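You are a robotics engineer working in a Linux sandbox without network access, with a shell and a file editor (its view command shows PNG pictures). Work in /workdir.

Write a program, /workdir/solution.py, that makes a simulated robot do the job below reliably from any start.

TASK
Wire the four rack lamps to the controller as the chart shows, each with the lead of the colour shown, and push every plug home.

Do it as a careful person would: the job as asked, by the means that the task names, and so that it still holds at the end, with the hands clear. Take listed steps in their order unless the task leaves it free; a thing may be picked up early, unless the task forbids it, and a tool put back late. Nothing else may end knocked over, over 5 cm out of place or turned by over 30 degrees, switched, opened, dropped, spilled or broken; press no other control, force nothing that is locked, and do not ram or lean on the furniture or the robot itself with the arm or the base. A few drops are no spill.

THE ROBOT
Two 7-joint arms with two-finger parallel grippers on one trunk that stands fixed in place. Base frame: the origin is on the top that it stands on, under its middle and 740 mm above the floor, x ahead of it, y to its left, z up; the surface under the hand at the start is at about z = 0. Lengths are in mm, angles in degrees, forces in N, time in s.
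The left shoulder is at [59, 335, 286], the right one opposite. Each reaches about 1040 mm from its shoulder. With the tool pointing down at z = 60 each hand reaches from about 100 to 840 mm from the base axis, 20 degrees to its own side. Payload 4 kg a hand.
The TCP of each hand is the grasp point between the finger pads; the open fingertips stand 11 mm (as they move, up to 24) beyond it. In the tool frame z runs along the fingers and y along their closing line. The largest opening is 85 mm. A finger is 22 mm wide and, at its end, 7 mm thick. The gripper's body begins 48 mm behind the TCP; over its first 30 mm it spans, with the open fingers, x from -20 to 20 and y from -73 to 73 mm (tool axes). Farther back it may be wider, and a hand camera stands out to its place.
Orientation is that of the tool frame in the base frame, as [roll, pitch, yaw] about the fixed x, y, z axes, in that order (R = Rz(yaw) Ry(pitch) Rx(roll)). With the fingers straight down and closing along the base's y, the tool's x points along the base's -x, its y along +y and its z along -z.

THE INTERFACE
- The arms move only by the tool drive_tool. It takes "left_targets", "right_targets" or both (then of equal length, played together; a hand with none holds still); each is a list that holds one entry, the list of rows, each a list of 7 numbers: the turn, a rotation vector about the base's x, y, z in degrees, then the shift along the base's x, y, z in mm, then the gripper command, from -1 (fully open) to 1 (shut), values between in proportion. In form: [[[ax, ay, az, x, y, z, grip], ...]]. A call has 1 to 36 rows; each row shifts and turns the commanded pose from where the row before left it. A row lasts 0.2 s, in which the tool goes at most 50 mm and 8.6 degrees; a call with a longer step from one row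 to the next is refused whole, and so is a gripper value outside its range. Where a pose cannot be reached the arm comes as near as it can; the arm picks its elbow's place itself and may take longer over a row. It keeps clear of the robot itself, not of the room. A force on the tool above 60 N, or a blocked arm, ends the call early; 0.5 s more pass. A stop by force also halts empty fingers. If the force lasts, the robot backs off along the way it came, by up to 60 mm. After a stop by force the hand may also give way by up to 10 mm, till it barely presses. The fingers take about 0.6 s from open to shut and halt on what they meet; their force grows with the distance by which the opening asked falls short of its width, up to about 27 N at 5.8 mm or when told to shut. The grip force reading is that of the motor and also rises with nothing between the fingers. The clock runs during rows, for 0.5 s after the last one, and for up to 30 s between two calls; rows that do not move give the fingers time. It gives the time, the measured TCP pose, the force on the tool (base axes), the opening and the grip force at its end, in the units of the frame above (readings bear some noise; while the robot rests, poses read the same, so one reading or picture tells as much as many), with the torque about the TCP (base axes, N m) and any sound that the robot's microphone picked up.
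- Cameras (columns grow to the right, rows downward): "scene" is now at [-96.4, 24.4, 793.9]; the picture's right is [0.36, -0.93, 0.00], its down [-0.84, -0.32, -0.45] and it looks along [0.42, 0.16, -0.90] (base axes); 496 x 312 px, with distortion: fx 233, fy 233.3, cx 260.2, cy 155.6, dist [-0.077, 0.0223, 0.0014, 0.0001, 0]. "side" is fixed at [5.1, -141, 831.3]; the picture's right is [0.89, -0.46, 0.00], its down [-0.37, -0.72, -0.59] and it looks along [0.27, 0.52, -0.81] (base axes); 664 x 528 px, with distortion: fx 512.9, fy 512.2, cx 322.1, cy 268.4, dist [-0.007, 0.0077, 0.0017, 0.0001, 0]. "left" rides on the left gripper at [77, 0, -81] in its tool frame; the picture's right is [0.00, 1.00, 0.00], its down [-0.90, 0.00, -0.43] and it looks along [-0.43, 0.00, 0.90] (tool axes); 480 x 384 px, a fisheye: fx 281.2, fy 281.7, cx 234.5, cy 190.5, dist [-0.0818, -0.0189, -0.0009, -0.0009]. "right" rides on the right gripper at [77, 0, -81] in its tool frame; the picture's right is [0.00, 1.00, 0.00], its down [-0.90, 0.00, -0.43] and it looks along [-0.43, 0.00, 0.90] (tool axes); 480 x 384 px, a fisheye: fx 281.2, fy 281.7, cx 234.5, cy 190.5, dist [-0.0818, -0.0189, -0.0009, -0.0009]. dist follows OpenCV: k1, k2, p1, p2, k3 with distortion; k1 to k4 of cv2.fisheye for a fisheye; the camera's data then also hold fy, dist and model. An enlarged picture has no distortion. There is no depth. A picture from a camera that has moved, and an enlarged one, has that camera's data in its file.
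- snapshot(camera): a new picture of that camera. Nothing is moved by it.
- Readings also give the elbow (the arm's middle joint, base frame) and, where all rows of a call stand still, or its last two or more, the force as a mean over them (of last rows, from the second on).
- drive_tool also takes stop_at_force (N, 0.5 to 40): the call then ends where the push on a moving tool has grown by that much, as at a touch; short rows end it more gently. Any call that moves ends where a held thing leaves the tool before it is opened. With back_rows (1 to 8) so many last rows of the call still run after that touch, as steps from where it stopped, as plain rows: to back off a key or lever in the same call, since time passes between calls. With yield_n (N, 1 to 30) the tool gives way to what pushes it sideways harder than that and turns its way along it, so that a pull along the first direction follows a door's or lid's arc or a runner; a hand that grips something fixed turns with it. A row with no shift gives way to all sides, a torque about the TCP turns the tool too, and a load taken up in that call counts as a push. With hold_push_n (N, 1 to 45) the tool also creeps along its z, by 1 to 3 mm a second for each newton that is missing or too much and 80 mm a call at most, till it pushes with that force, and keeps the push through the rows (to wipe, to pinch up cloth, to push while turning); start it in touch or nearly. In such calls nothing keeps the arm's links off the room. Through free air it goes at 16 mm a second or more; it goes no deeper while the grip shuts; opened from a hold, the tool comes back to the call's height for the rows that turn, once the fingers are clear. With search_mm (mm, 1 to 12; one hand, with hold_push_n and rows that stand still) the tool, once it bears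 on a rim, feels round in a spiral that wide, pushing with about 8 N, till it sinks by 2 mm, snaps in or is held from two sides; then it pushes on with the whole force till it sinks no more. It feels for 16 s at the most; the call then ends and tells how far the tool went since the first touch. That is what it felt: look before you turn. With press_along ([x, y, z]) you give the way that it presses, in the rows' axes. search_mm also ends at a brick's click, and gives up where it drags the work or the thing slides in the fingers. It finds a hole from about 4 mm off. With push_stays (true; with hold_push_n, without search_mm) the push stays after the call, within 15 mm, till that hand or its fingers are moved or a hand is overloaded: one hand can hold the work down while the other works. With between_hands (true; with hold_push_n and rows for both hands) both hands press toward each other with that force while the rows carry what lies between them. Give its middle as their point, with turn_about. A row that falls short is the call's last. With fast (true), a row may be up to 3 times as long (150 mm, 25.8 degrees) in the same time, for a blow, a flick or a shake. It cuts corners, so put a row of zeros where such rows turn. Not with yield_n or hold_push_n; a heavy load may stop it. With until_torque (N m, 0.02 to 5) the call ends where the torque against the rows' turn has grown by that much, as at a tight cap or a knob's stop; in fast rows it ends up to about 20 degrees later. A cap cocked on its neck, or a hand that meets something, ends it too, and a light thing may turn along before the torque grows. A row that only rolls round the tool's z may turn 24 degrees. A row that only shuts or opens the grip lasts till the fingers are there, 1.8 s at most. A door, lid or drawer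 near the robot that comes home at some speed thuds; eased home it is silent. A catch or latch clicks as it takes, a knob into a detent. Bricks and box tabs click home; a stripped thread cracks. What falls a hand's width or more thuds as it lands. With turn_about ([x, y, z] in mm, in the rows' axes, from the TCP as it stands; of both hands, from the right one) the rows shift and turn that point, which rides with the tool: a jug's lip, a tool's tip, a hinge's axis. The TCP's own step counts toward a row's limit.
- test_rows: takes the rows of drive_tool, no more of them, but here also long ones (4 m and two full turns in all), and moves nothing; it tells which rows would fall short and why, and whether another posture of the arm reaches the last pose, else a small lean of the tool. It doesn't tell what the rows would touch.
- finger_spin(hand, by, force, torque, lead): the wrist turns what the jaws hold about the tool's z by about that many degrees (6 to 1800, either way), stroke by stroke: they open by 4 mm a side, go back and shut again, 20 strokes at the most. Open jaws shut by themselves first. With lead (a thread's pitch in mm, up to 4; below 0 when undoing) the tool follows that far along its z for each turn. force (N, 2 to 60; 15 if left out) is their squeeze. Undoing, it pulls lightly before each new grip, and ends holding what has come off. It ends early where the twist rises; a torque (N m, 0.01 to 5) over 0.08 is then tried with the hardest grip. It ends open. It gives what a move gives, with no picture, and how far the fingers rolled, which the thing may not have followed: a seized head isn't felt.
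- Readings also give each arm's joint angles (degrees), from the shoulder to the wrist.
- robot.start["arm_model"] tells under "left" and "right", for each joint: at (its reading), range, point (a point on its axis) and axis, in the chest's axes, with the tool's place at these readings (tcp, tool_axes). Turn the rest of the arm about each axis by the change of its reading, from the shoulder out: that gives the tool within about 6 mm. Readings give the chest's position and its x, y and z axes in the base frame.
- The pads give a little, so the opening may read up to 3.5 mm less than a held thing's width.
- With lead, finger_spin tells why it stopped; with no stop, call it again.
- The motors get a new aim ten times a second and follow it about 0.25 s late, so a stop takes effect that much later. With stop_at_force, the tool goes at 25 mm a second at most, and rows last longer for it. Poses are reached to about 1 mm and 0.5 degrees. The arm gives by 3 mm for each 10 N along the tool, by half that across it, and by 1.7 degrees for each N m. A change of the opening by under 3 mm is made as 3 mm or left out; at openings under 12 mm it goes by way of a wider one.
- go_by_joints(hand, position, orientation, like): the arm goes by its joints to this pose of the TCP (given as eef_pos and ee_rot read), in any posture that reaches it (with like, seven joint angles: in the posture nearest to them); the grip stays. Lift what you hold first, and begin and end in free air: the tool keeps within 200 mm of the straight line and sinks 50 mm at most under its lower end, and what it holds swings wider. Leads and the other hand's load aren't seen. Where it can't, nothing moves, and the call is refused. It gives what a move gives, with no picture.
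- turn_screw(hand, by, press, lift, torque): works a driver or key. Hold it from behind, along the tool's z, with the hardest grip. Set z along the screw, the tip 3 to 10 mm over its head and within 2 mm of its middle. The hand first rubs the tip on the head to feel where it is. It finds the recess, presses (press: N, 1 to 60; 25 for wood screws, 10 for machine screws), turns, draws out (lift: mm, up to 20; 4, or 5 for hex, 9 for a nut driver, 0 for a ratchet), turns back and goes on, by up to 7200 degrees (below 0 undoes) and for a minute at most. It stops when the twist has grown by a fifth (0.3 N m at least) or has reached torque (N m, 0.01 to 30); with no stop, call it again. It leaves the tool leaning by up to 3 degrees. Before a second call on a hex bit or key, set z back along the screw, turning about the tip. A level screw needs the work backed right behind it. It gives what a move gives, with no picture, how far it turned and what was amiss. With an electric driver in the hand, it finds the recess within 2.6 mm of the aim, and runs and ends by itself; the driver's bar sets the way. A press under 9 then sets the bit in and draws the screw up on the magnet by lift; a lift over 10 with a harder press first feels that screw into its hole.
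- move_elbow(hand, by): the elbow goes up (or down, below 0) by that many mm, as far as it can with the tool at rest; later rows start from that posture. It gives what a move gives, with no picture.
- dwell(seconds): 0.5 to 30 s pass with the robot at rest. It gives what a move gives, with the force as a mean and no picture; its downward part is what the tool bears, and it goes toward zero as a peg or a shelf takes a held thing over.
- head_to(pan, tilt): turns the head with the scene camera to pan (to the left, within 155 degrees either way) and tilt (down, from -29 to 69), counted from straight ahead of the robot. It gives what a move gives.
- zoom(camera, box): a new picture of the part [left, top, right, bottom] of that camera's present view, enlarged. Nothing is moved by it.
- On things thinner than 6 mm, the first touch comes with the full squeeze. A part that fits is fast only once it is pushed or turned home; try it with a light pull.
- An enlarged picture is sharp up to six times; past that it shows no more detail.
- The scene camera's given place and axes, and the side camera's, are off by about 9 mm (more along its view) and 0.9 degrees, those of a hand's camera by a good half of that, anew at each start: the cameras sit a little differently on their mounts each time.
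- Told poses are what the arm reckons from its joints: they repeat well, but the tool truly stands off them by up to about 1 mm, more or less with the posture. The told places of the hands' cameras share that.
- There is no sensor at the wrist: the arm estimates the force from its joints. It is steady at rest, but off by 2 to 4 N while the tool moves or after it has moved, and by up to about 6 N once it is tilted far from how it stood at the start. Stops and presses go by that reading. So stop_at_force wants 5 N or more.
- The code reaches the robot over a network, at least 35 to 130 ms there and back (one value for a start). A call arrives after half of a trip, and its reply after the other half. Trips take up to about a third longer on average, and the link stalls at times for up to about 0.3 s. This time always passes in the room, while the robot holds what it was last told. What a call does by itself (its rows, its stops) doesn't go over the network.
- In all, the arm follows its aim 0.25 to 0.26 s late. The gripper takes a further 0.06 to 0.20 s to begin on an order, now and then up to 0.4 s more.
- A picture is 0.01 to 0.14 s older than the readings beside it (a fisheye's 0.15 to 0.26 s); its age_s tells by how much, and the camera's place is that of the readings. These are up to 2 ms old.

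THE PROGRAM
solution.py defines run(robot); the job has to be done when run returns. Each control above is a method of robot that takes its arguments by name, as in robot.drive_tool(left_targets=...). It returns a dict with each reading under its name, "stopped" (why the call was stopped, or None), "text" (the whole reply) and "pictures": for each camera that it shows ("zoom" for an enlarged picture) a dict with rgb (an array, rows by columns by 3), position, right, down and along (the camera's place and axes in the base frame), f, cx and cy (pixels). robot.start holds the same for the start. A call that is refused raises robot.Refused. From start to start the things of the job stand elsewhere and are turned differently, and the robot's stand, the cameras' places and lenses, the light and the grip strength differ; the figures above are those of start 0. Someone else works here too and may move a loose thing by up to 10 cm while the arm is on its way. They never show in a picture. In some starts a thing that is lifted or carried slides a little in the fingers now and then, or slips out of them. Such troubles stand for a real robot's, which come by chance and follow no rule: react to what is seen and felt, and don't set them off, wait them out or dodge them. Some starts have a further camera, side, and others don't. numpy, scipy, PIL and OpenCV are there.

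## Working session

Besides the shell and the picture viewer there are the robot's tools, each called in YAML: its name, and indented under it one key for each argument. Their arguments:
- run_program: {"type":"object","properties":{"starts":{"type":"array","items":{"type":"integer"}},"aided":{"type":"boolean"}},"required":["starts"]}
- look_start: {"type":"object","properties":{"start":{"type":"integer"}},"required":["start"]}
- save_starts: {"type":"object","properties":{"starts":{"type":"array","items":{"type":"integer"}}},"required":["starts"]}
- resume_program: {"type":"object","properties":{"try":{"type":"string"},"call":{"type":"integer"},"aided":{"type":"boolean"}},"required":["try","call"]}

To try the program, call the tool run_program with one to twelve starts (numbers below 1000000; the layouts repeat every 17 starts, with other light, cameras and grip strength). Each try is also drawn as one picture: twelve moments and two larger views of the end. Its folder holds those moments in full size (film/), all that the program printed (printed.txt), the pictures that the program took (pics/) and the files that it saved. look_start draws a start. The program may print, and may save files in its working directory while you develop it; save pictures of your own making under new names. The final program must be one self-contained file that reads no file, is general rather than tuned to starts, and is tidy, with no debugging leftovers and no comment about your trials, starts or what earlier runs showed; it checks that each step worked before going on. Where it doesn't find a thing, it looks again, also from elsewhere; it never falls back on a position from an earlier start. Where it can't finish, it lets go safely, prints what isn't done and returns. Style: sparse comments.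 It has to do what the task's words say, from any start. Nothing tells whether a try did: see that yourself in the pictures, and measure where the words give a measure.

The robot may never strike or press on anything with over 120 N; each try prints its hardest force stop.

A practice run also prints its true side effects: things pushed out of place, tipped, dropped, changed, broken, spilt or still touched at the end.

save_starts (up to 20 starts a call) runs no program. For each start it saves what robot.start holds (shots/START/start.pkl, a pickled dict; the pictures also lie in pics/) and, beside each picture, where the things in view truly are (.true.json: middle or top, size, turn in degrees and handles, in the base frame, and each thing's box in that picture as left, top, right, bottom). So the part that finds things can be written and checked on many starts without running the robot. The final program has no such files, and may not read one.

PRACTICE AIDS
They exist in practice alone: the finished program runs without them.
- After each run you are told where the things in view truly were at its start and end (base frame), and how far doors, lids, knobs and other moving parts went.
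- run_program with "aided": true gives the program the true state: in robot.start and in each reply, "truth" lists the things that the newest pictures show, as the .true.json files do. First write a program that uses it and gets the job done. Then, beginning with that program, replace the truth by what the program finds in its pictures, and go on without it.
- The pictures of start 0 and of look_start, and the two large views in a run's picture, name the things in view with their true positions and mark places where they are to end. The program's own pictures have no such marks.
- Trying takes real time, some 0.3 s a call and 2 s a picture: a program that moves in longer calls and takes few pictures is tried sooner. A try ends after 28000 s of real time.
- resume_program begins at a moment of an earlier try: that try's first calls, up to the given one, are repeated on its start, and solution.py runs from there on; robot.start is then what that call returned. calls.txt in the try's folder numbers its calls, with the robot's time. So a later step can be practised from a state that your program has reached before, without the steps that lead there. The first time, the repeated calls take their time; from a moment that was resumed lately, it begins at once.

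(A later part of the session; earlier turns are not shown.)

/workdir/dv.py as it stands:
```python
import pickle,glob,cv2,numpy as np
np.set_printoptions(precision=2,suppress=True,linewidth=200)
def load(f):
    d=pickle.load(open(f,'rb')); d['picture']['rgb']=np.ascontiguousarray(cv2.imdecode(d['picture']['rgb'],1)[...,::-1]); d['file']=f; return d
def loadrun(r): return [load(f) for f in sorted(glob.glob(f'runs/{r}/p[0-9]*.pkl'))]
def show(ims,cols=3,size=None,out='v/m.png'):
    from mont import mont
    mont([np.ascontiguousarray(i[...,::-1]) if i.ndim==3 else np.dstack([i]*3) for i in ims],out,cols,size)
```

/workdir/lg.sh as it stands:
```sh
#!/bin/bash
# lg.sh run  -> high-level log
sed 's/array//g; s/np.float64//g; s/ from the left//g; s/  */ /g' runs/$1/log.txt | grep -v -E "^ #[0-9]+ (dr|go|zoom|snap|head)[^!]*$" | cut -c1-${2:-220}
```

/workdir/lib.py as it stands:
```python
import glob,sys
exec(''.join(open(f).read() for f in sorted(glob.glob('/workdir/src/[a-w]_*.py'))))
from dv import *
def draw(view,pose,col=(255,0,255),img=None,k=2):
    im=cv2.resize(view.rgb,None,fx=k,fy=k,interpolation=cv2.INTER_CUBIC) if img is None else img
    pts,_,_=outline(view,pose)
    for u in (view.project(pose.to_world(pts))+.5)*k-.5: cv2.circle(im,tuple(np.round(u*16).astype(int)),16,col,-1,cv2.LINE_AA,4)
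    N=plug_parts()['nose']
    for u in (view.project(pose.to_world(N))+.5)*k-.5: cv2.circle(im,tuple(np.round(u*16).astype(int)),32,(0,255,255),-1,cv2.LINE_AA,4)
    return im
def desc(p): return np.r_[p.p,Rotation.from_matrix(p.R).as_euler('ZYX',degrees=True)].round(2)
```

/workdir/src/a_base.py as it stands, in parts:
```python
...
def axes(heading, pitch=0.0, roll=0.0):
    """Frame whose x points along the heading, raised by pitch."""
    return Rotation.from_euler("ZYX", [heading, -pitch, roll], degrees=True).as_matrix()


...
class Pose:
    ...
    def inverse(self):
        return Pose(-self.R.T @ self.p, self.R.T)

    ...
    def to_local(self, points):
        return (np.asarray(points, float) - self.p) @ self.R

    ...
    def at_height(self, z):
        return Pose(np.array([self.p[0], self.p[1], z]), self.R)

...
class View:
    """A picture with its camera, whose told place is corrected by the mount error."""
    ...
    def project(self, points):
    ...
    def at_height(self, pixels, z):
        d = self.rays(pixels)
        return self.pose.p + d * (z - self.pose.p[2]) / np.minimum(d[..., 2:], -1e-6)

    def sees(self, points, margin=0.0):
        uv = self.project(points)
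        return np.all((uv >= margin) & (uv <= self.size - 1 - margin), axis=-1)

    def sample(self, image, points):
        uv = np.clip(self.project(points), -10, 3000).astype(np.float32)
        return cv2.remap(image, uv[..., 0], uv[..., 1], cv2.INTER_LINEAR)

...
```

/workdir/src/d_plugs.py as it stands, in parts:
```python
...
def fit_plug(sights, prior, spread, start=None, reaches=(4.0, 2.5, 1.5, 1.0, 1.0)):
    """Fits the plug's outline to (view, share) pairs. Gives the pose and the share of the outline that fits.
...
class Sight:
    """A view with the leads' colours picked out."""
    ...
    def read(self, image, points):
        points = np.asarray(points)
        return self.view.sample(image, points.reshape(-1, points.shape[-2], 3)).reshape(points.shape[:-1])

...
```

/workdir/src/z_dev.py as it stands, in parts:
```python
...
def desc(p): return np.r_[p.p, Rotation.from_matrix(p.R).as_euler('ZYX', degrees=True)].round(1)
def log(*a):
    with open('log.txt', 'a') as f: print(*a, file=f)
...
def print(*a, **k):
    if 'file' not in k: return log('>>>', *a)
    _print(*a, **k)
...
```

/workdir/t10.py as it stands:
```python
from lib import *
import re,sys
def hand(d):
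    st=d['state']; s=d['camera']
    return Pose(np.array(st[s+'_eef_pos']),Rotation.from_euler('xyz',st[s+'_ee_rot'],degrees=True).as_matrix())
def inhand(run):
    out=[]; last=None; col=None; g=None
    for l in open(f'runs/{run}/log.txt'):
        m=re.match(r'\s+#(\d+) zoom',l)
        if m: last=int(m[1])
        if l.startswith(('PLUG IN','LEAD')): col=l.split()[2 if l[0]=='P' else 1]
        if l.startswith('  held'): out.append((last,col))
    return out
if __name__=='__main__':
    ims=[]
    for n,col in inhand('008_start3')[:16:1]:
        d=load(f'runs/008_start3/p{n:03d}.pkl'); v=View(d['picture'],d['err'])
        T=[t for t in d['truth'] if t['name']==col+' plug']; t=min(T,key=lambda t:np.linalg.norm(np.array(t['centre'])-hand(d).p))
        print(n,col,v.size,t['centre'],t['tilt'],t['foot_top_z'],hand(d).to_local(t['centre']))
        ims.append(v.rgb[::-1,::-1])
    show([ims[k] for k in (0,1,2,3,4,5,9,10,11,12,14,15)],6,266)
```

```bash
cd /workdir && grep -n "did not get" runs/008_start4/log.txt | head -2; grep -n "did not get" runs/008_start12/log.txt | head -2; n=$(grep -n "did not get" runs/008_start4/log.txt | head -1 | cut -d: -f1); sed -n "$((n-12)),$((n+8))p" runs/008_start4/log.txt | cut -c1-330; echo; n=$(grep -n "did not get" runs/008_start12/log.txt | head -1 | cut -d: -f1); sed -n "$((n-12)),$((n+8))p" runs/008_start12/log.txt | cut -c1-330
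```

```text
325:>>> Trying again: the right hand did not get where it was going.
337:>>> Trying again: the right hand did not get where it was going.
274:>>> Trying again: the left hand did not get where it was going.
286:>>> Trying again: the left hand did not get where it was going.
      #221 dr r t=358 [185.2, 269.3, 27.5] [180, 0, 125] F [0.5, 0.9, 1.7] g 30.4 q [70, 59, -17, 67, 18, 57, 36] 
      #222 dr r t=359 [185.3, 269.0, 64.8] [180, 0, 125] F [0.5, 1.7, -0.4] g 30.4 q [70, 56, -18, 66, 17, 61, 36] !! ['right hand out of reach, approached as far as the arm can: row 2 (row 2: the arm would meet the other arm; short by 14.0 mm and 0.']
      #223 zoom scene (312, 496) 562
      #224 zoom scene (312, 496) 599
      #225 zoom scene (312, 496) 626
PLUGS [('red', array([193.5,  72.4,  40. ]), 0.91), ('red', array([216.5,  46.4,  32. ]), 0.89), ('yellow', array([254.5, 214.4, -56. ]), 0.8), ('yellow', array([236.5, 191.4, -80. ]), 0.74), ('blue', array([287.5, -70.6,  -8. ]), 0.91), ('blue', array([251.5, -83.6, -40. ]), 0.86), ('green', array([287.5, -37.6, -64. ]), 0.95),
LEAD blue [(array([287.5, -70.6,  -8. ]), False, []), (array([251.5, -83.6, -40. ]), False, [])]
      #226 zoom scene (312, 496) 719
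TOW 41 [(np.float64(116.0), np.float64(3.9)), (np.float64(116.0), np.float64(3.9)), (np.float64(128.0), np.float64(4.3)), (np.float64(128.0), np.float64(4.3)), (np.float64(140.0), np.float64(4.7)), (np.float64(140.0), np.float64(4.7)), (np.float64(152.0), np.float64(5.1)), (np.float64(152.0), np.float64(5.1))] 12
  choose 4.3 right
  tow right 116.0 [173.1 -52.   24.4 172.    0.  180. ] to [237.5 -19.6   7.  -45.6   0.    0. ]
      #227 dr r t=364 [185.1, 269.1, 64.7] [180, 0, 125] F [0.5, 1.7, -0.6] g 19.6 q [70, 56, -18, 66, 17, 61, 36] !! ['right hand out of reach, approached as far as the arm can: row 1 (row 1: the arm would meet the other arm; short by 23.0 mm and 0.']
>>> Trying again: the right hand did not get where it was going.
      #228 dr r t=365 [185.1, 269.1, 64.7] [180, 0, 125] F [0.5, 1.8, -0.6] g 19.6 q [70, 56, -18, 66, 17, 61, 36] !! ['right hand out of reach, approached as far as the arm can: row 1 (row 1: the arm would meet the other arm; short by 23.0 mm and 0.']
      #229 zoom scene (312, 496) 562
      #230 zoom scene (312, 496) 599
      #231 zoom scene (312, 496) 626
PLUGS [('red', array([193.5,  72.4,  40. ]), 0.91), ('red', array([216.5,  46.4,  32. ]), 0.89), ('yellow', array([254.5, 214.4, -56. ]), 0.8), ('yellow', array([236.5, 191.4, -80. ]), 0.74), ('blue', array([287.5, -70.6,  -8. ]), 0.91), ('blue', array([251.5, -83.6, -40. ]), 0.86), ('green', array([287.5, -37.6, -64. ]), 0.94),
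LEAD blue [(array([287.5, -70.6,  -8. ]), False, []), (array([251.5, -83.6, -40. ]), False, [])]
      #232 zoom scene (312, 496) 719
TOW 41 [(np.float64(116.0), np.float64(3.9)), (np.float64(116.0), np.float64(3.9)), (np.float64(128.0), np.float64(4.3)), (np.float64(128.0), np.float64(4.3)), (np.float64(140.0), np.float64(4.7)), (np.float64(140.0), np.float64(4.7)), (np.float64(152.0), np.float64(5.1)), (np.float64(152.0), np.float64(5.1))] 12

      #188 zoom left (480, 480) 854
  cord [ 216.2 -212.2    2.2   94.     0.     0. ] 0.97
      #189 dr l t=323 [215.6, -212.5, 56.4] [-180, 0, -86] F [0.9, -1.4, 0.2] g 20.5 q [69, 50, -9, 79, 9, 52, 6] 
      #190 dr l t=324 [217.0, -212.3, 56.4] [-180, 0, -86] F [1.0, -1.0, 0.2] g 20.5 q [69, 50, -9, 79, 9, 52, 6] 
      #191 dr l t=325 [217.1, -212.2, 40.2] [-180, 0, -86] F [-0.5, -0.8, -0.6] g 20.5 q [69, 51, -9, 80, 9, 50, 5] 
      #192 dr l t=327 [216.8, -212.0, 24.2] [-180, 0, -86] F [-0.5, -0.2, 1.4] g 20.5 q [69, 53, -9, 80, 9, 48, 5] 
      #193 dr l t=329 [216.7, -211.7, 24.1] [-180, 0, -86] F [-0.2, -0.5, 1.2] g 3.5 q [69, 53, -9, 80, 9, 48, 5] 
  grip gap 3.5 32.6
      #194 dr l t=335 [205.8, -333.3, 47.0] [-180, 0, -115] F [0.0, 0.1, 0.4] g 3.5 q [73, 66, -14, 44, 14, 71, 32] 
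      #195 dr l t=337 [205.4, -332.9, 27.0] [-180, 0, -115] F [0.2, -0.7, 0.6] g 3.5 q [73, 68, -14, 45, 14, 69, 31] 
      #196 dr l t=338 [205.7, -333.7, 27.3] [-180, 0, -115] F [-0.2, -0.8, 0.0] g 19.5 q [73, 68, -14, 44, 14, 69, 31] 
      #197 dr l t=339 [205.5, -333.8, 77.3] [-180, 0, -115] F [0.3, -0.6, -0.3] g 19.5 q [73, 64, -14, 42, 14, 75, 32] !! ['left hand out of reach, approached as far as the arm can: row 3 (row 3: the arm would meet the other arm; short by 28.0 mm and 0.0']
>>> Trying again: the left hand did not get where it was going.
      #198 dr l t=340 [205.6, -333.8, 77.3] [-180, 0, -115] F [0.1, -0.5, -0.2] g 19.5 q [73, 64, -14, 42, 14, 75, 32] !! ['left hand out of reach, approached as far as the arm can: row 1 (row 1: the arm would meet the other arm; short by 33.0 mm and 0.0']
      #199 zoom scene (312, 496) 670
      #200 zoom scene (312, 496) 688
      #201 zoom scene (312, 496) 668
PLUGS [('red', array([204.4, -69.1,  72. ]), 0.91), ('red', array([243.4, -83.1,  56. ]), 0.91), ('yellow', array([ 261.4,  154.9, -120. ]), 0.77), ('yellow', array([ 246.4,  164.9, -128. ]), 0.77), ('blue', array([ 296.4, -101.1,   64. ]), 0.83), ('blue', array([ 307.4, -118.1,   56. ]), 0.79), ('green', array([265.4, -56.1, -3
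LEAD blue [(array([ 307.4, -118.1,   56. ]), False, []), (array([ 296.4, -101.1,   64. ]), False, [])]
      #202 zoom scene (312, 496) 754
TOW 44 [(np.float64(80.0), np.float64(3.4)), (np.float64(80.0), np.float64(3.4)), (np.float64(152.0), np.float64(5.1)), (np.float64(152.0), np.float64(5.1)), (np.float64(164.0), np.float64(5.5)), (np.float64(164.0), np.float64(5.5)), (np.float64(176.0), np.float64(5.9)), (np.float64(176.0), np.float64(5.9))] 12
```

```bash
cd /workdir && grep -n -A16 "mouth True" runs/008_start4/log.txt | head -30 | cut -c1-200; python -c "
from dv import *
d=load('runs/008_start4/'+sorted(__import__('os').listdir('runs/008_start4'))[-20]) if 0 else None
import glob
f=sorted(glob.glob('runs/008_start4/p*.pkl'))[40]
d=load(f); print(f); 
for t in d['truth'][:30]: print(t)
" | cut -c1-400 | head -12
```

```text
116:  mouth True [ 0.01 -0.19  0.02]
117-      #98 dr r t=177 [384.3, 32.7, 73.4] [179, -2, 180] F [-0.7, 2.5, 0.1] g 15.2 q [17, 53, -52, 94, 45, 57, 96] 
118-      #99 dr r t=178 [385.3, 33.0, 71.2] [179, -2, 180] F [-0.9, 2.3, 0.9] g 15.2 q [17, 53, -52, 94, 45, 57, 96] 
119-      #100 dr r t=179 [391.0, 32.8, 71.2] [179, -2, 180] F [-1.0, 1.8, 0.0] g 15.2 q [17, 53, -52, 93, 45, 58, 96] 
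120-    push 3 3.1 0.1 []
121-      #101 dr r t=180 [392.8, 33.5, 71.8] [179, -2, 180] F [-3.5, 1.1, 2.3] g 15.2 q [17, 53, -52, 93, 45, 58, 97] 
122-    push 6 4.9 2.6 []
123-      #102 dr r t=181 [394.1, 33.5, 71.8] [179, -2, 180] F [-7.6, 1.3, 1.9] g 15.2 q [17, 54, -52, 92, 45, 58, 97] 
124-    push 9 6.0 6.7 []
125-      #103 dr r t=182 [394.9, 33.3, 71.8] [180, -3, 180] F [-11.4, -0.1, 3.6] g 15.2 q [17, 54, -52, 92, 45, 59, 98] 
126-    push 12 6.7 10.5 []
127-      #104 dr r t=183 [396.0, 33.2, 71.8] [179, -3, 180] F [-14.1, 0.5, 3.9] g 15.2 q [17, 54, -52, 92, 45, 59, 98] 
128-    push 15 7.7 13.2 []
129-      #105 dr r t=184 [396.2, 33.1, 71.9] [180, -3, 180] F [-18.4, -0.8, 5.4] g 15.2 q [16, 54, -52, 91, 44, 59, 98] 
130-    push 18 7.8 17.5 []
131-      #106 dr r t=185 [397.5, 33.4, 71.5] [180, -3, -180] F [-22.1, -2.8, 8.0] g 15.2 q [17, 54, -52, 91, 44, 60, 99] 
132-    push 21 9.0 21.2 []
--
219:  mouth True [ 0.13 -0.03  0.16]
220-      #163 dr r t=265 [383.7, 32.5, 71.6] [178, 2, 179] F [-0.6, 0.6, 0.5] g 15.6 q [38, 40, -16, 99, 16, 40, 117] 
221-      #164 dr r t=266 [389.6, 32.6, 72.0] [178, 2, 179] F [-0.6, 0.3, 1.6] g 15.6 q [38, 40, -16, 98, 16, 41, 118] 
222-    push 3 2.8 -0.0 []
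223-      #165 dr r t=267 [391.8, 33.0, 71.6] [178, 2, 179] F [-3.0, 2.5, 0.6] g 15.6 q [37, 40, -16, 98, 16, 41, 118] 
224-    push 6 5.2 2.4 []
225-      #166 dr r t=268 [392.1, 33.1, 71.7] [178, 2, 179] F [-7.8, 1.2, 3.4] g 15.6 q [37, 41, -16, 98, 16, 42, 118] 
226-    push 9 5.3 7.2 []
227-      #167 dr r t=269 [392.2, 33.1, 71.7] [178, 2, 179] F [-11.1, 1.7, 4.2] g 15.6 q [37, 41, -16, 98, 16, 42, 118] 
228-    push 12 5.3 10.5 []
229-      #168 dr r t=270 [392.3, 33.3, 71.6] [178, 1, 179] F [-15.4, 0.7, 5.8] g 15.6 q [37, 41, -16, 97, 16, 42, 118] 
230-    push 15 5.3 14.8 []
runs/008_start4/p120.pkl
{'name': 'red lead', 'centre': [104.0, -75.0, 3.0], 'corners': [[171.0, 44.0, 7.0], [15.0, -161.0, 2.0], [37.0, -180.0, 2.0], [204.0, 26.0, 7.0]], 'top_z': 7.0}
{'name': 'red plug', 'centre': [181.0, 66.0, 7.0], 'size': [15.0, 14.0, 53.0], 'yaw': -25.0, 'tilt': 90, 'foot_top_z': [0.0, 14.0]}
{'name': 'red plug', 'centre': [217.0, 46.0, 7.0], 'size': [15.0, 14.0, 53.0], 'yaw': -33.0, 'tilt': 90, 'foot_top_z': [0.0, 14.0]}
{'name': 'yellow lead', 'centre': [260.0, 356.0, 3.0], 'corners': [[278.0, 474.0, 2.0], [244.0, 477.0, 2.0], [238.0, 219.0, 7.0], [280.0, 218.0, 7.0]], 'top_z': 7.0}
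{'name': 'yellow plug', 'centre': [238.0, 194.0, 7.0], 'size': [15.0, 14.0, 53.0], 'yaw': 179.0, 'tilt': 90, 'foot_top_z': [0.0, 14.0]}
{'name': 'yellow plug', 'centre': [280.0, 193.0, 7.0], 'size': [15.0, 14.0, 53.0], 'yaw': -180.0, 'tilt': 90, 'foot_top_z': [0.0, 14.0]}
{'name': 'blue lead', 'centre': [172.0, -157.0, 3.0], 'corners': [[296.0, -102.0, 7.0], [48.0, -187.0, 2.0], [59.0, -211.0, 2.0], [305.0, -115.0, 7.0]], 'top_z': 7.0}
{'name': 'blue plug', 'centre': [318.0, -91.0, 7.0], 'size': [15.0, 14.0, 53.0], 'yaw': -62.0, 'tilt': 90, 'foot_top_z': [0.0, 14.0]}
{'name': 'blue plug', 'centre': [327.0, -104.0, 7.0], 'size': [15.0, 14.0, 53.0], 'yaw': -63.0, 'tilt': 90, 'foot_top_z': [0.0, 14.0]}
{'name': 'green lead', 'centre': [316.0, 141.0, 11.0], 'corners': [[327.0, 265.0, 2.0], [297.0, 258.0, 2.0], [338.0, 13.0, 7.0], [376.0, 34.0, 47.0]], 'top_z': 47.0}
{'name': 'green plug', 'centre': [347.0, -9.0, 7.0], 'size': [15.0, 14.0, 53.0], 'yaw': -158.0, 'tilt': 90, 'foot_top_z': [0.0, 14.0]}
```

```bash
cd /workdir && cat > t11.py <<'EOF'
from t10 import *
rows=[]
ims=[]
for run in ('008_start3','008_start4','008_start8','008_start12'):
  for n,col in inhand(run):
    d=load(f'runs/{run}/p{n:03d}.pkl'); v=View(d['picture'],d['err']); H=hand(d)
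    T=[t for t in d['truth'] if t['name']==col+' plug']; t=min(T,key=lambda t:np.linalg.norm(np.array(t['centre'])-H.p))
    print(run,n,col,d['camera'],v.size,round(v.focal[0]),t['centre'],t['yaw'],t['tilt'],t['foot_top_z'],H.to_local(t['centre']).round(1),desc(H)[3:],d['state'][d['camera']+'_finger_gap'])
EOF
python t11.py | cut -c1-200
```

```text
008_start3 72 green right [480 480] 869 [359.0, 146.0, 75.0] -162.0 79 [63.0, 87.0] [-8.9  0.1 23.1] [108.3   0.2 179.8] 15.2
008_start3 78 green right [480 480] 821 [384.0, -17.0, 45.0] -90.0 90 [38.0, 52.0] [-9.1 -0.1 23.5] [-179.8   11.4  179.8] 15.2
008_start3 108 green right [480 480] 800 [332.0, 114.0, 75.0] -131.0 83 [65.0, 85.0] [-8.2 -0.5 21.6] [ 139.1   -0.1 -179.9] 15.2
008_start3 115 green right [480 480] 780 [383.0, -274.0, 46.0] -90.0 89 [39.0, 54.0] [-7.8  0.2 21.7] [-179.9    5.8  179.5] 15.2
008_start3 148 blue right [480 480] 798 [324.0, 22.0, 75.0] -32.0 85 [66.0, 84.0] [-5.1 -0.3 20. ] [-122.6    0.  -180. ] 15.2
008_start3 154 blue right [480 480] 759 [383.0, 31.0, 46.0] -90.0 94 [37.0, 55.0] [-5.6  0.2 20.5] [179.6   3.4 179.7] 14.8
008_start3 189 blue left [480 480] 812 [287.0, 41.0, 75.0] -51.0 86 [66.0, 84.0] [-6.2  0.1 20.2] [-141.4   -0.2 -180. ] 15.2
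008_start3 196 blue left [480 480] 757 [381.0, 386.0, 47.0] -90.0 90 [40.0, 54.0] [-4.4  1.5 19.9] [ 179.7    0.5 -179.9] 14.8
008_start3 200 blue left [480 480] 737 [381.0, 384.0, 48.0] -90.0 84 [38.0, 58.0] [-4.5  0.7 20.1] [ 179.2   -5.9 -179.7] 14.8
008_start3 221 blue left [480 480] 824 [339.0, 382.0, 75.0] -39.0 85 [64.0, 85.0] [-5.2 -0.1 22.5] [-129.    -0.2 -179.7] 15.6
008_start3 227 blue left [480 480] 781 [382.0, 385.0, 45.0] -90.0 90 [38.0, 53.0] [-4.   0.5 23.4] [179.3   5.3 178.8] 15.6
008_start3 259 red left [480 480] 827 [244.0, -65.0, 73.0] 37.0 93 [65.0, 81.0] [-5.6 -0.6 25.7] [-53.1  -0.2 180. ] 14.8
008_start3 265 red left [480 480] 765 [385.0, 128.0, 47.0] -90.0 92 [39.0, 54.0] [-6.8  0.8 25.6] [ 179.6   -3.1 -179.2] 15.2
008_start3 269 red left [480 480] 747 [383.0, 128.0, 47.0] -91.0 82 [36.0, 57.0] [-6.4  1.6 25.7] [ 178.8  -12.9 -179.4] 15.2
008_start3 289 red left [480 480] 808 [279.0, 122.0, 77.0] -6.0 84 [67.0, 87.0] [-5.2  0.  16.7] [ -96.2    0.1 -179.8] 14.8
008_start3 294 red left [480 480] 757 [382.0, 128.0, 47.0] -90.0 88 [39.0, 55.0] [-4.7  0.9 16.5] [ 179.4    4.2 -179.9] 15.2
008_start3 326 red left [480 480] 812 [220.0, 47.0, 75.0] -40.0 85 [66.0, 84.0] [-5.6  0.3 20.1] [-130.1    0.2 -179.9] 14.8
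008_start3 332 red left [480 480] 775 [384.0, 261.0, 46.0] -90.0 90 [39.0, 53.0] [-4.   1.  19.9] [ 179.6    4.5 -179.9] 14.8
008_start3 364 yellow right [480 480] 841 [144.0, 174.0, 75.0] 42.0 81 [64.0, 86.0] [-4.6  0.5 21. ] [ -47.8    0.  -179.8] 14.8
008_start3 370 yellow right [480 480] 785 [382.0, 79.0, 46.0] -90.0 94 [37.0, 55.0] [-5.1 -0.1 21.5] [ 179.8    7.9 -179.8] 15.2
008_start3 374 yellow right [480 480] 752 [383.0, 79.0, 46.0] -90.0 89 [38.0, 53.0] [-4.8  0.1 20.8] [179.4   2.4 179.7] 15.2
008_start3 404 yellow right [480 480] 804 [302.0, 126.0, 76.0] -14.0 84 [66.0, 86.0] [-3.1  0.3 20.3] [-104.2    0.2 -179.8] 15.2
008_start3 410 yellow right [480 480] 759 [391.0, -150.0, 47.0] -90.0 123 [27.0, 68.0] [-11.9  -0.6  19.9] [179.7   4.7 179.7] 15.2
008_start3 414 yellow right [480 480] 717 [384.0, -150.0, 45.0] -90.0 109 [30.0, 61.0] [-12.3  -0.4  20.1] [180.   -8.8 179.9] 15.2
008_start3 418 yellow right [480 480] 706 [384.0, -151.0, 46.0] -90.0 98 [35.0, 57.0] [-12.   -0.7  19.9] [-179.8  -20.   179.1] 15.2
008_start3 439 yellow right [480 480] 792 [337.0, -154.0, 73.0] -126.0 80 [61.0, 85.0] [-4.  -0.2 20.6] [ 143.8   -0.4 -179.8] 15.2
008_start3 445 yellow right [480 480] 784 [384.0, -150.0, 46.0] -91.0 89 [39.0, 54.0] [-3.9  0.2 21. ] [179.3   8.7 179.3] 15.2
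008_start4 91 green right [480 480] 823 [359.0, 185.0, 75.0] -175.0 85 [65.0, 85.0] [-5.1  0.  23.1] [ 95.2   0.1 180. ] 15.6
008_start4 97 green right [480 480] 771 [381.0, 33.0, 47.0] -90.0 89 [39.0, 54.0] [-4.5 -0.4 23.6] [179.6   3.  178.9] 15.2
008_start4 134 green right [480 480] 844 [343.0, -7.0, 74.0] -158.0 78 [62.0, 87.0] [ 0.4 -0.5 24.1] [111.8   0.2 179.9] 14.8
008_start4 156 green right [480 480] 827 [358.0, -37.0, 74.0] -149.0 85 [64.0, 85.0] [-4.3 -0.8 25.1] [120.8   0.1 179.8] 15.6
008_start4 162 green right [480 480] 780 [382.0, 32.0, 46.0] -91.0 90 [38.0, 54.0] [-4.3 -1.1 24.9] [179.3   4.9 179.1] 15.6
008_start8 77 blue left [480 480] 808 [358.0, -153.0, 76.0] -16.0 79 [63.0, 89.0] [-5.7  0.3 23.4] [-105.2   -0.2 -179.9] 15.6
008_start8 83 blue left [480 480] 758 [384.0, -19.0, 46.0] -89.0 90 [38.0, 53.0] [-5.4  0.6 23.3] [ 179.7   11.5 -179.7] 15.6
008_start8 114 blue left [480 480] 742 [287.0, -34.0, 75.0] -17.0 84 [65.0, 85.0] [-4.5 -0.1 19.7] [-107.4    0.2  179.9] 14.8
008_start8 121 blue left [480 480] 688 [383.0, 336.0, 46.0] -90.0 91 [39.0, 54.0] [-4.5  0.2 20.5] [ 179.9    2.8 -179.7] 14.8
008_start8 219 red right [480 480] 859 [235.0, -42.0, 75.0] -13.0 84 [66.0, 85.0] [-4.5  0.7 19.7] [-102.8   -0.2 -179.8] 14.8
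008_start8 225 red right [480 480] 798 [381.0, 77.0, 47.0] -90.0 87 [39.0, 55.0] [-3.5  0.3 19.7] [179.4   2.5 179.4] 15.2
008_start8 275 red right [480 480] 915 [133.0, -20.0, 75.0] 56.0 78 [63.0, 87.0] [-4.3  0.3 21.9] [-34.2   0.2 179.7] 14.8
008_start8 282 red right [480 480] 847 [381.0, 211.0, 46.0] -90.0 88 [38.0, 54.0] [-3.7  0.2 23. ] [179.7   7.7 179.8] 15.2
008_start8 335 yellow left [480 480] 738 [118.0, 55.0, 74.0] 84.0 85 [65.0, 84.0] [-7.6 -0.2 20.2] [  -5.5    0.4 -179.7] 14.8
008_start8 341 yellow left [480 480] 704 [385.0, 28.0, 47.0] -90.0 90 [40.0, 54.0] [-7.2  0.4 19.7] [ 179.9    3.1 -179.8] 15.2
008_start8 373 yellow left [480 480] 796 [86.0, -50.0, 75.0] 92.0 79 [63.0, 87.0] [-6.7 -0.7 22.3] [  2.4   0.1 180. ] 14.8
008_start8 380 yellow left [480 480] 739 [385.0, -200.0, 45.0] -90.0 95 [35.0, 54.0] [-7.   0.2 22.9] [-179.8   10.  -179.8] 14.8
008_start8 383 yellow left [480 480] 708 [383.0, -200.0, 46.0] -90.0 88 [38.0, 54.0] [-6.3  0.5 22.7] [179.7   3.  179.8] 14.8
008_start12 87 green left [480 480] 823 [358.0, 107.0, 75.0] -157.0 84 [66.0, 85.0] [-3.6 -0.8 20.2] [ 112.7    0.2 -179.7] 14.8
008_start12 93 green left [480 480] 770 [381.0, -68.0, 47.0] -90.0 86 [39.0, 56.0] [-3.4  0.2 19.9] [179.6   2.7 179.8] 15.2
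```

```bash
cd /workdir && cat > t12.py <<'EOF'
from t10 import *
def truth_pose(d,col):
    H=hand(d)
    T=[t for t in d['truth'] if t['name']==col+' plug']; t=min(T,key=lambda t:np.linalg.norm(np.array(t['centre'])-H.p))
    R=axes(t['yaw']+90,90-t['tilt'])
    return Pose(np.array(t['centre'])-R[:,0]*0.5,R)
if __name__=='__main__':
    ims=[]
    for run,n,col in (('008_start4',162,'green'),('008_start3',196,'blue'),('008_start3',332,'red'),('008_start3',445,'yellow')):
        d=load(f'runs/{run}/p{n:03d}.pkl'); v=View(d['picture'],d['err']); P=truth_pose(d,col)
        s=Sight(v,d['bench'][d['camera']])
        F,sup=fit_plug([(v,s.shares[col])],P,[4,0.8,2.5,1,8,1.5])
        print(desc(P),desc(P.inverse()@F),sup)
        im=draw(v,P,k=2); im=draw(v,F,(0,0,0),im,k=2)
        c=(v.project(P.p)*2).astype(int)
        ims.append(im[max(c[1]-330,0):c[1]+330,c[0]-250:c[0]+250][::-1,::-1])
        sh=cv2.resize((s.shares[col]*255).astype(np.uint8),None,fx=2,fy=2)
    show(ims,4)
EOF
python t12.py
```

```text
[381.5   32.01  46.    -1.     0.     0.  ] [ 1.85  1.36 -1.53  0.91 -2.46 -0.99] 0.953125
[380.5 386.   47.    0.    0.    0. ] [ 3.15 -0.63 -2.4   0.52 -5.15 -0.  ] 1.0
[383.5 261.   46.    0.    0.    0. ] [ 3.47 -0.52 -2.48  0.29 -3.44 -0.18] 1.0
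[ 383.5  -149.99   45.99   -1.     -1.     -0.  ] [ 1.06 -0.23 -1.41  0.76  0.28 -0.57] 0.8619667887687683
```

View /workdir/v/m.png

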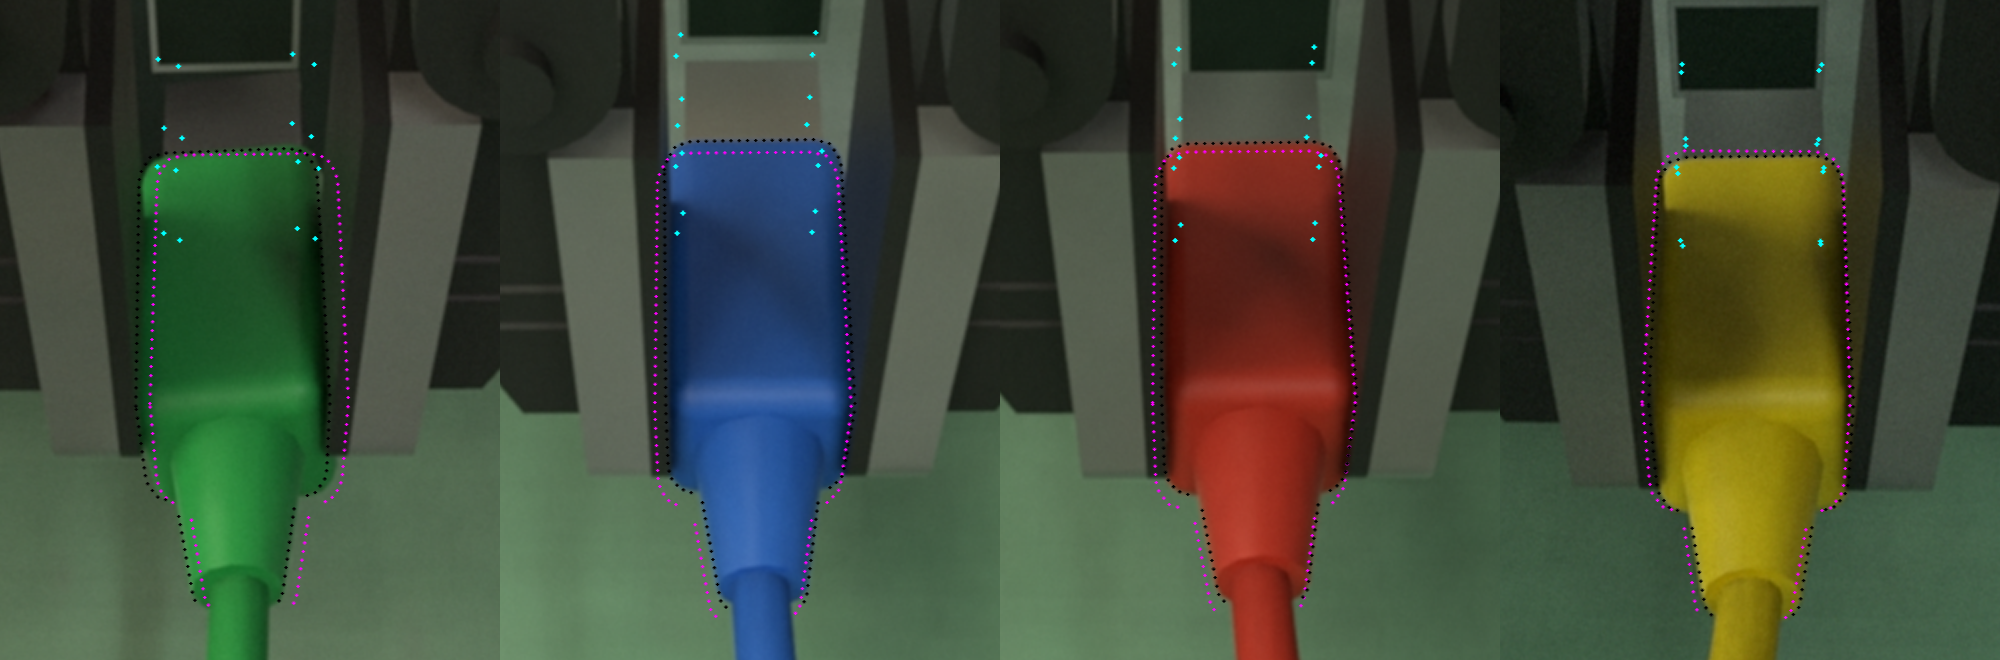

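```bash
cd /workdir && ./lg.sh 008_start8 170 | grep -v -E "push|options|choose|locate|mouth|PLUGS" | awk '!s[$0]++' | head -80; ls runs/008_start8 | tail -12
```

```text
SURVEY [('blue', ([421.4, 335.1, 45. ])), ('red', ([421.3, 209.9, 45. ])), ('red', ([421.2, 76.7, 45. ])), ('yellow', ([421.2, 28.7, 45. ])), ('blue', ([421.1, -19.3, 45.
LEAD blue [(([ 375.1, -152.3, 72. ]), False, [(2.2), (3.8), (3.9), (4.1), (4.9), (5.2), (5.6), (6.2), (7.5), (7.6), (7.8), (8.4), (8.6), (9.0), (9.8)]), (([ 335.1, -136.3
PLUG IN blue port 3 left [ 369.2 -162.2 28.3 -107.3 6. -173. ]
 grip gap 15.6 30.7
 held [ 0.3 -0.5 0.1 0.2 -0.4 0.3] 0.84 gap 15.6
 held [ 0.7 0.9 0.1 0.3 -0.6 0.1] 0.9 gap 15.6
 #93 dr l t=139 [398.8, -19.2, 67.1] [-180, 10, 180] F [-15.8, 2.3, 5.4] g 15.2 q [43, 38, -11, 104, 27, 34, 107] !! ['heard: snap']
 check port 3 [ 0.7 0. 0.4 -0. 0. 0.4] 0.88
LEAD blue [(([291.1, -33.3, 72. ]), False, [(0.0), (0.8), (1.1), (1.1), (1.4), (1.4), (1.6), (2.1), (2.7), (2.7), (3.8), (3.8), (3.9), (3.9), (4.1), (4.1), (4.1), (4.2), 
PLUG IN blue lamp 1 left [ 288.9 -40.1 26.7 -108. 6. -180. ]
 grip gap 14.8 30.2
 held [ 1.2 -0.5 -1.4 -0.1 -3.1 0.2] 0.92 gap 14.8
 held [ 0.1 0.5 -0.2 0.2 -4. -0.3] 0.97 gap 14.8
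 #131 dr l t=198 [404.5, 335.4, 66.0] [180, -3, 179] F [-19.0, 0.3, 4.4] g 14.8 q [-19, 33, -24, 121, 23, 34, 158] !! ['heard: snap']
 check lamp 1 [ 0.4 0.1 -0.1 0. 0.2 -0.2] 1.0
LEAD green [(([324.1, 58.7, -88. ]), False, [(0.0), (0.8), (1.1), (1.1), (1.4), (1.4), (1.6), (2.1), (2.7), (2.7), (3.8), (3.8), (3.9), (3.9), (4.1), (4.1), (4.1), (4.2),
TOW 44 [((200.0), (6.7)), ((200.0), (6.7)), ((212.0), (7.1)), ((212.0), (7.1)), ((116.0), (7.4)), ((116.0), (7.4)), ((104.0), (7.4)), ((104.0), (7.4))] 12
 tow right 116.0 [268.8 154.2 24.4 108. 0. 180. ] to [194.1 179.7 7. -57. 0. 0. ]
 cord [264.1 152.6 2.2 -72. 0. 0. ] 0.97
 #149 dr r t=223 [264.1, 152.5, 28.4] [-180, 0, 108] F [-2.7, -2.1, 4.0] g 20.5 q [44, 56, -40, 89, 42, 52, 9] !! ["stopped in row 6 (right hand): the force on the tool c
>>> Trying again: the fingers met something on their way down.
TOW 44 [((200.0), (6.7)), ((200.0), (6.7)), ((212.0), (7.1)), ((212.0), (7.1)), ((116.0), (7.3)), ((116.0), (7.3)), ((104.0), (7.4)), ((104.0), (7.4))] 12
 cord [263.6 152.5 2.2 -72. 0. 0. ] 0.99
 #161 dr r t=239 [263.6, 152.8, 28.5] [-180, 0, 108] F [-2.1, -1.6, 3.7] g 20.5 q [45, 55, -40, 89, 42, 52, 9] !! ["stopped in row 6 (right hand): the force on the tool c
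TOW 44 [((200.0), (6.7)), ((200.0), (6.7)), ((212.0), (7.1)), ((212.0), (7.1)), ((116.0), (7.2)), ((116.0), (7.2)), ((104.0), (7.4)), ((104.0), (7.4))] 12
TOW 44 [((212.0), (7.1)), ((212.0), (7.1)), ((104.0), (7.1)), ((104.0), (7.1)), ((116.0), (7.4)), ((116.0), (7.4)), ((224.0), (7.5)), ((224.0), (7.5))] 12
 tow right 104.0 [271.7 142.6 24.4 102. 0. 180. ] to [216.1 204.7 7. -67.3 0. 0. ]
 cord [265.9 141.3 2.2 -72. 0. 0. ] 0.99
 #185 dr r t=267 [266.6, 141.1, 28.0] [180, 0, 108] F [-2.2, -0.2, 2.6] g 20.5 q [44, 54, -40, 91, 42, 50, 8] !! ["stopped in row 6 (right hand): the force on the tool ch
LEAD red [(([264.1, 34.7, 104. ]), False, []), (([193.1, -12.3, 96. ]), False, [(0.2), (1.0), (1.3), (1.3), (1.6), (1.6), (1.9), (2.4), (2.9), (3.6), (4.0), (4.0), (4.0),
TOW 44 [((68.0), (2.5)), ((68.0), (2.5)), ((80.0), (2.7)), ((80.0), (2.7)), ((92.0), (3.1)), ((92.0), (3.1)), ((104.0), (3.5)), ((104.0), (3.5))] 12
 tow right 68.0 [ 276.6 -32.1 24.4 -84. 0. -180. ] to [238.1 -45.3 7. 72. 0. 0. ]
 cord [268.7 -32.9 2.8 96. 0. 0. ] 0.71
 grip gap 2.7 30.2
LEAD red [(([238.1, -41.3, 80. ]), False, [(0.0), (0.8), (1.1), (1.1), (1.4), (1.4), (1.6), (2.1), (2.7), (2.7), (3.8), (3.8), (3.9), (4.0), (4.1), (4.1), (4.1), (4.2), (
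PLUG IN red port 1 right [ 236.9 -48.3 26.7 -100. 6. -180. ]
 grip gap 14.8 31.1
 held [ 1.4 0. -1. 0.3 -3.7 -0.3] 0.87 gap 14.8
 held [ 0. 0. -0.8 0.2 -2.3 -0. ] 0.97 gap 15.2
 #239 dr r t=354 [406.3, 77.3, 64.9] [-179, -2, 180] F [-29.8, -5.3, 3.6] g 14.8 q [34, 50, -26, 83, -157, -54, -67] !! ['heard: snap']
 check port 1 [ 1. 0.1 0.1 -0. -0.1 0. ] 0.98
LEAD red [(([197.1, 13.7, 56. ]), False, [])]
TOW 44 [((44.0), (1.5)), ((44.0), (1.5)), ((56.0), (1.9)), ((56.0), (1.9)), ((68.0), (2.3)), ((68.0), (2.3)), ((80.0), (2.7)), ((80.0), (2.7))] 12
 tow right 44.0 [ 176.4 -24.8 24.4 -116. 0. -180. ] to [216.1 -45.3 7. 107.9 0. 0. ]
 cord [173.2 -23.3 5.2 64. 0. 0. ] 0.98
 grip gap 2.7 31.0
LEAD red [(([132.1, -18.3, 144. ]), False, [(0.0), (0.8), (1.1), (1.1), (1.4), (1.4), (1.6), (2.1), (2.7), (2.7), (3.8), (3.8), (3.9), (3.9), (4.1), (4.1), (4.1), (4.2), 
PLUG IN red lamp 2 right [139.7 -23.8 27.5 -36. 12. 180. ]
 held [ 2.4 -0.5 -2.1 0.1 -4.3 -0.2] 0.97 gap 14.8
 held [-0.2 0.2 -0.9 0.3 -1.8 -0.3] 0.98 gap 15.2
 #295 dr r t=436 [403.5, 210.8, 67.9] [-179, 4, 180] F [-27.8, -8.0, 3.7] g 15.2 q [49, 60, -25, 59, -153, -66, -74] !! ['heard: snap']
 check lamp 2 [ 1.1 0.2 -0.1 0.1 0. 0.4] 1.0
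LEAD yellow [(([ 229.1, 22.7, -120. ]), True, []), (([ 187.1, 47.7, -120. ]), False, [(0.0), (0.8), (1.1), (1.1), (1.4), (1.4), (1.6), (2.1), (2.7), (2.7), (3.8), (3.8), 
TOW 44 [((236.0), (7.9)), ((236.0), (7.9)), ((248.0), (8.3)), ((248.0), (8.3)), ((224.0), (8.8)), ((272.0), (9.1)), ((272.0), (9.1)), ((284.0), (9.5))] 12
 tow left 236.0 [339. 230.4 24.4 62. 0. 180. ] to [238.1 -45.3 7. 97.5 0. 0. ]
 cord [ 336.4 231.8 2.2 -118. 0. 0. ] 0.99
 grip gap 4.2 30.9
 #315 dr l t=487 [304.9, -75.3, 47.1] [-179, 0, -25] F [5.4, 4.5, 1.1] g 4.2 q [59, 42, -1, 99, 2, 40, -36] !! ["stopped in row 9 (left hand): the force on the tool chang
>>> Trying again: the lead caught on something.
LEAD yellow [(([118.1, 55.7, 176. ]), False, [(0.0), (0.8), (1.1), (1.1), (1.4), (1.4), (1.6), (2.1), (2.7), (2.7), (3.8), (3.8), (3.9), (3.9), (4.1), (4.1), (4.1), (4.2)
PLUG IN yellow port 2 left [125.2 55.2 26.7 -4. 6. 180. ]
 grip gap 14.8 30.5
 held [ 2.4 0.3 -1.4 -0.2 -2.8 0.1] 0.86 gap 14.8
 held [ 0.6 -0.2 0.6 0.8 -1.3 -0.1] 0.74 gap 15.2
 #351 dr l t=536 [400.0, 28.8, 65.4] [179, 1, 179] F [-19.0, 3.3, 6.5] g 15.2 q [16, 45, -41, 103, 41, 48, 103] !! ['heard: snap']
 check port 2 [ 0.7 0.1 0.5 -0.1 0.3 0. ] 0.93
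LEAD yellow [(([ 84.1, -51.3, -176. ]), False, [(0.0), (0.8), (1.1), (1.1), (1.4), (1.4), (1.6), (2.1), (2.7), (2.7), (3.8), (3.8), (3.9), (3.9), (4.1), (4.1), (4.1), (4.
PLUG IN yellow lamp 3 left [ 93.5 -50.7 27.5 4. 12. 180. ]
 held [ 1.1 0.2 -0.8 -0.4 -1.8 0.3] 0.9 gap 14.8
 held [ 1.6 0.1 -0.8 0.7 -7. -0.6] 0.8 gap 14.8
 held [ 0.3 -0.1 -0.1 -0. -0.6 -0.3] 0.8 gap 14.8
 #393 dr l t=602 [400.6, -200.9, 68.2] [179, 2, 179] F [-16.2, 6.1, 3.4] g 15.2 q [47, 60, -27, 59, -153, -67, -72] !! ['heard: snap']
 check lamp 3 [ 0.9 -0.4 0.1 -0.1 -0.2 0. ] 1.0
LEAD green [(([ 313.1, -118.3, -64. ]), False, []), (([ 295.1, -124.3, -88. ]), False, [])]
TOW 44 [((212.0), (7.1)), ((212.0), (7.1)), ((224.0), (7.5)), ((224.0), (7.5)), ((236.0), (7.9)), ((236.0), (7.9)), ((248.0), (8.3)), ((248.0), (8.3))] 12
>>> Trying again: the green lead cannot be taken anywhere.
LEAD green [(([ 312.1, -119.3, -72. ]), False, []), (([ 295.1, -124.3, -88. ]), False, [])]
TOW 44 [((224.0), (7.5)), ((224.0), (7.5)), ((236.0), (7.9)), ((236.0), (7.9)), ((248.0), (8.3)), ((248.0), (8.3)), ((260.0), (8.7)), ((260.0), (8.7))] 12
TOW 44 [((236.0), (7.9)), ((236.0), (7.9)), ((248.0), (8.3)), ((248.0), (8.3)), ((200.0), (8.6)), ((200.0), (8.6)), ((260.0), (8.7)), ((260.0), (8.7))] 12
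TOW 44 [((236.0), (7.9)), ((236.0), (7.9)), ((248.0), (8.3)), ((248.0), (8.3)), ((260.0), (8.7)), ((260.0), (8.7)), ((200.0), (8.8)), ((200.0), (8.8))] 12
p518.pkl
p519.pkl
p520.pkl
p521.pkl
p522.pkl
p523.pkl
p524.pkl
p525.pkl
p526.pkl
pics
printed.txt
solution.py
```

```bash
cd /workdir && cat > t13.py <<'EOF'
from lib import *
import re
def tops(run,every=1):
    """orthographic top views from each find_plugs"""
    out=[]; z=[]; lines=open(f'runs/{run}/log.txt').read().split('\n')
    for i,l in enumerate(lines):
        m=re.match(r'\s+#(\d+) zoom scene',l)
        if m: z.append(int(m[1]))
        if l.startswith('PLUGS'): out.append((z[-3:],lines[i+1][:12]))
    return out
def ortho(run,ns,yc=None,res=1.5):
    ds=[load(f'runs/{run}/p{n:03d}.pkl') for n in ns]; vs=[View(d['picture'],d['err']) for d in ds]
    yc=vs[1].at_height(vs[1].size/2,0)[1] if yc is None else yc
    x,y=np.meshgrid(np.arange(470,40,-res),np.arange(yc+560,yc-560,-res),indexing='ij')
    P=np.dstack([x,y,np.full(x.shape,4.)]); im=np.zeros(x.shape+(3,),np.uint8)
    for v in (vs[0],vs[2],vs[1]):
        m=v.sees(P,1); im[m]=v.sample(v.rgb,P)[m]
    return im
if __name__=='__main__':
    run=sys.argv[1]; T=tops(run); ks=[int(k) for k in sys.argv[2].split(',')] if len(sys.argv)>2 else range(min(len(T),12))
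    ims=[]
    for k in ks:
        if k>=len(T): continue
        im=ortho(run,T[k][0]); cv2.putText(im,f'{k} #{T[k][0][0]} {T[k][1]}',(5,15),0,.55,(255,255,255),1); ims.append(im)
    print(len(T)); show(ims,2 if len(ims)<=8 else 3)
EOF
python t13.py 008_start8 0,1,2,3,4,5,6,7,8,9,10,11,12,13,14
```

```text
45
```

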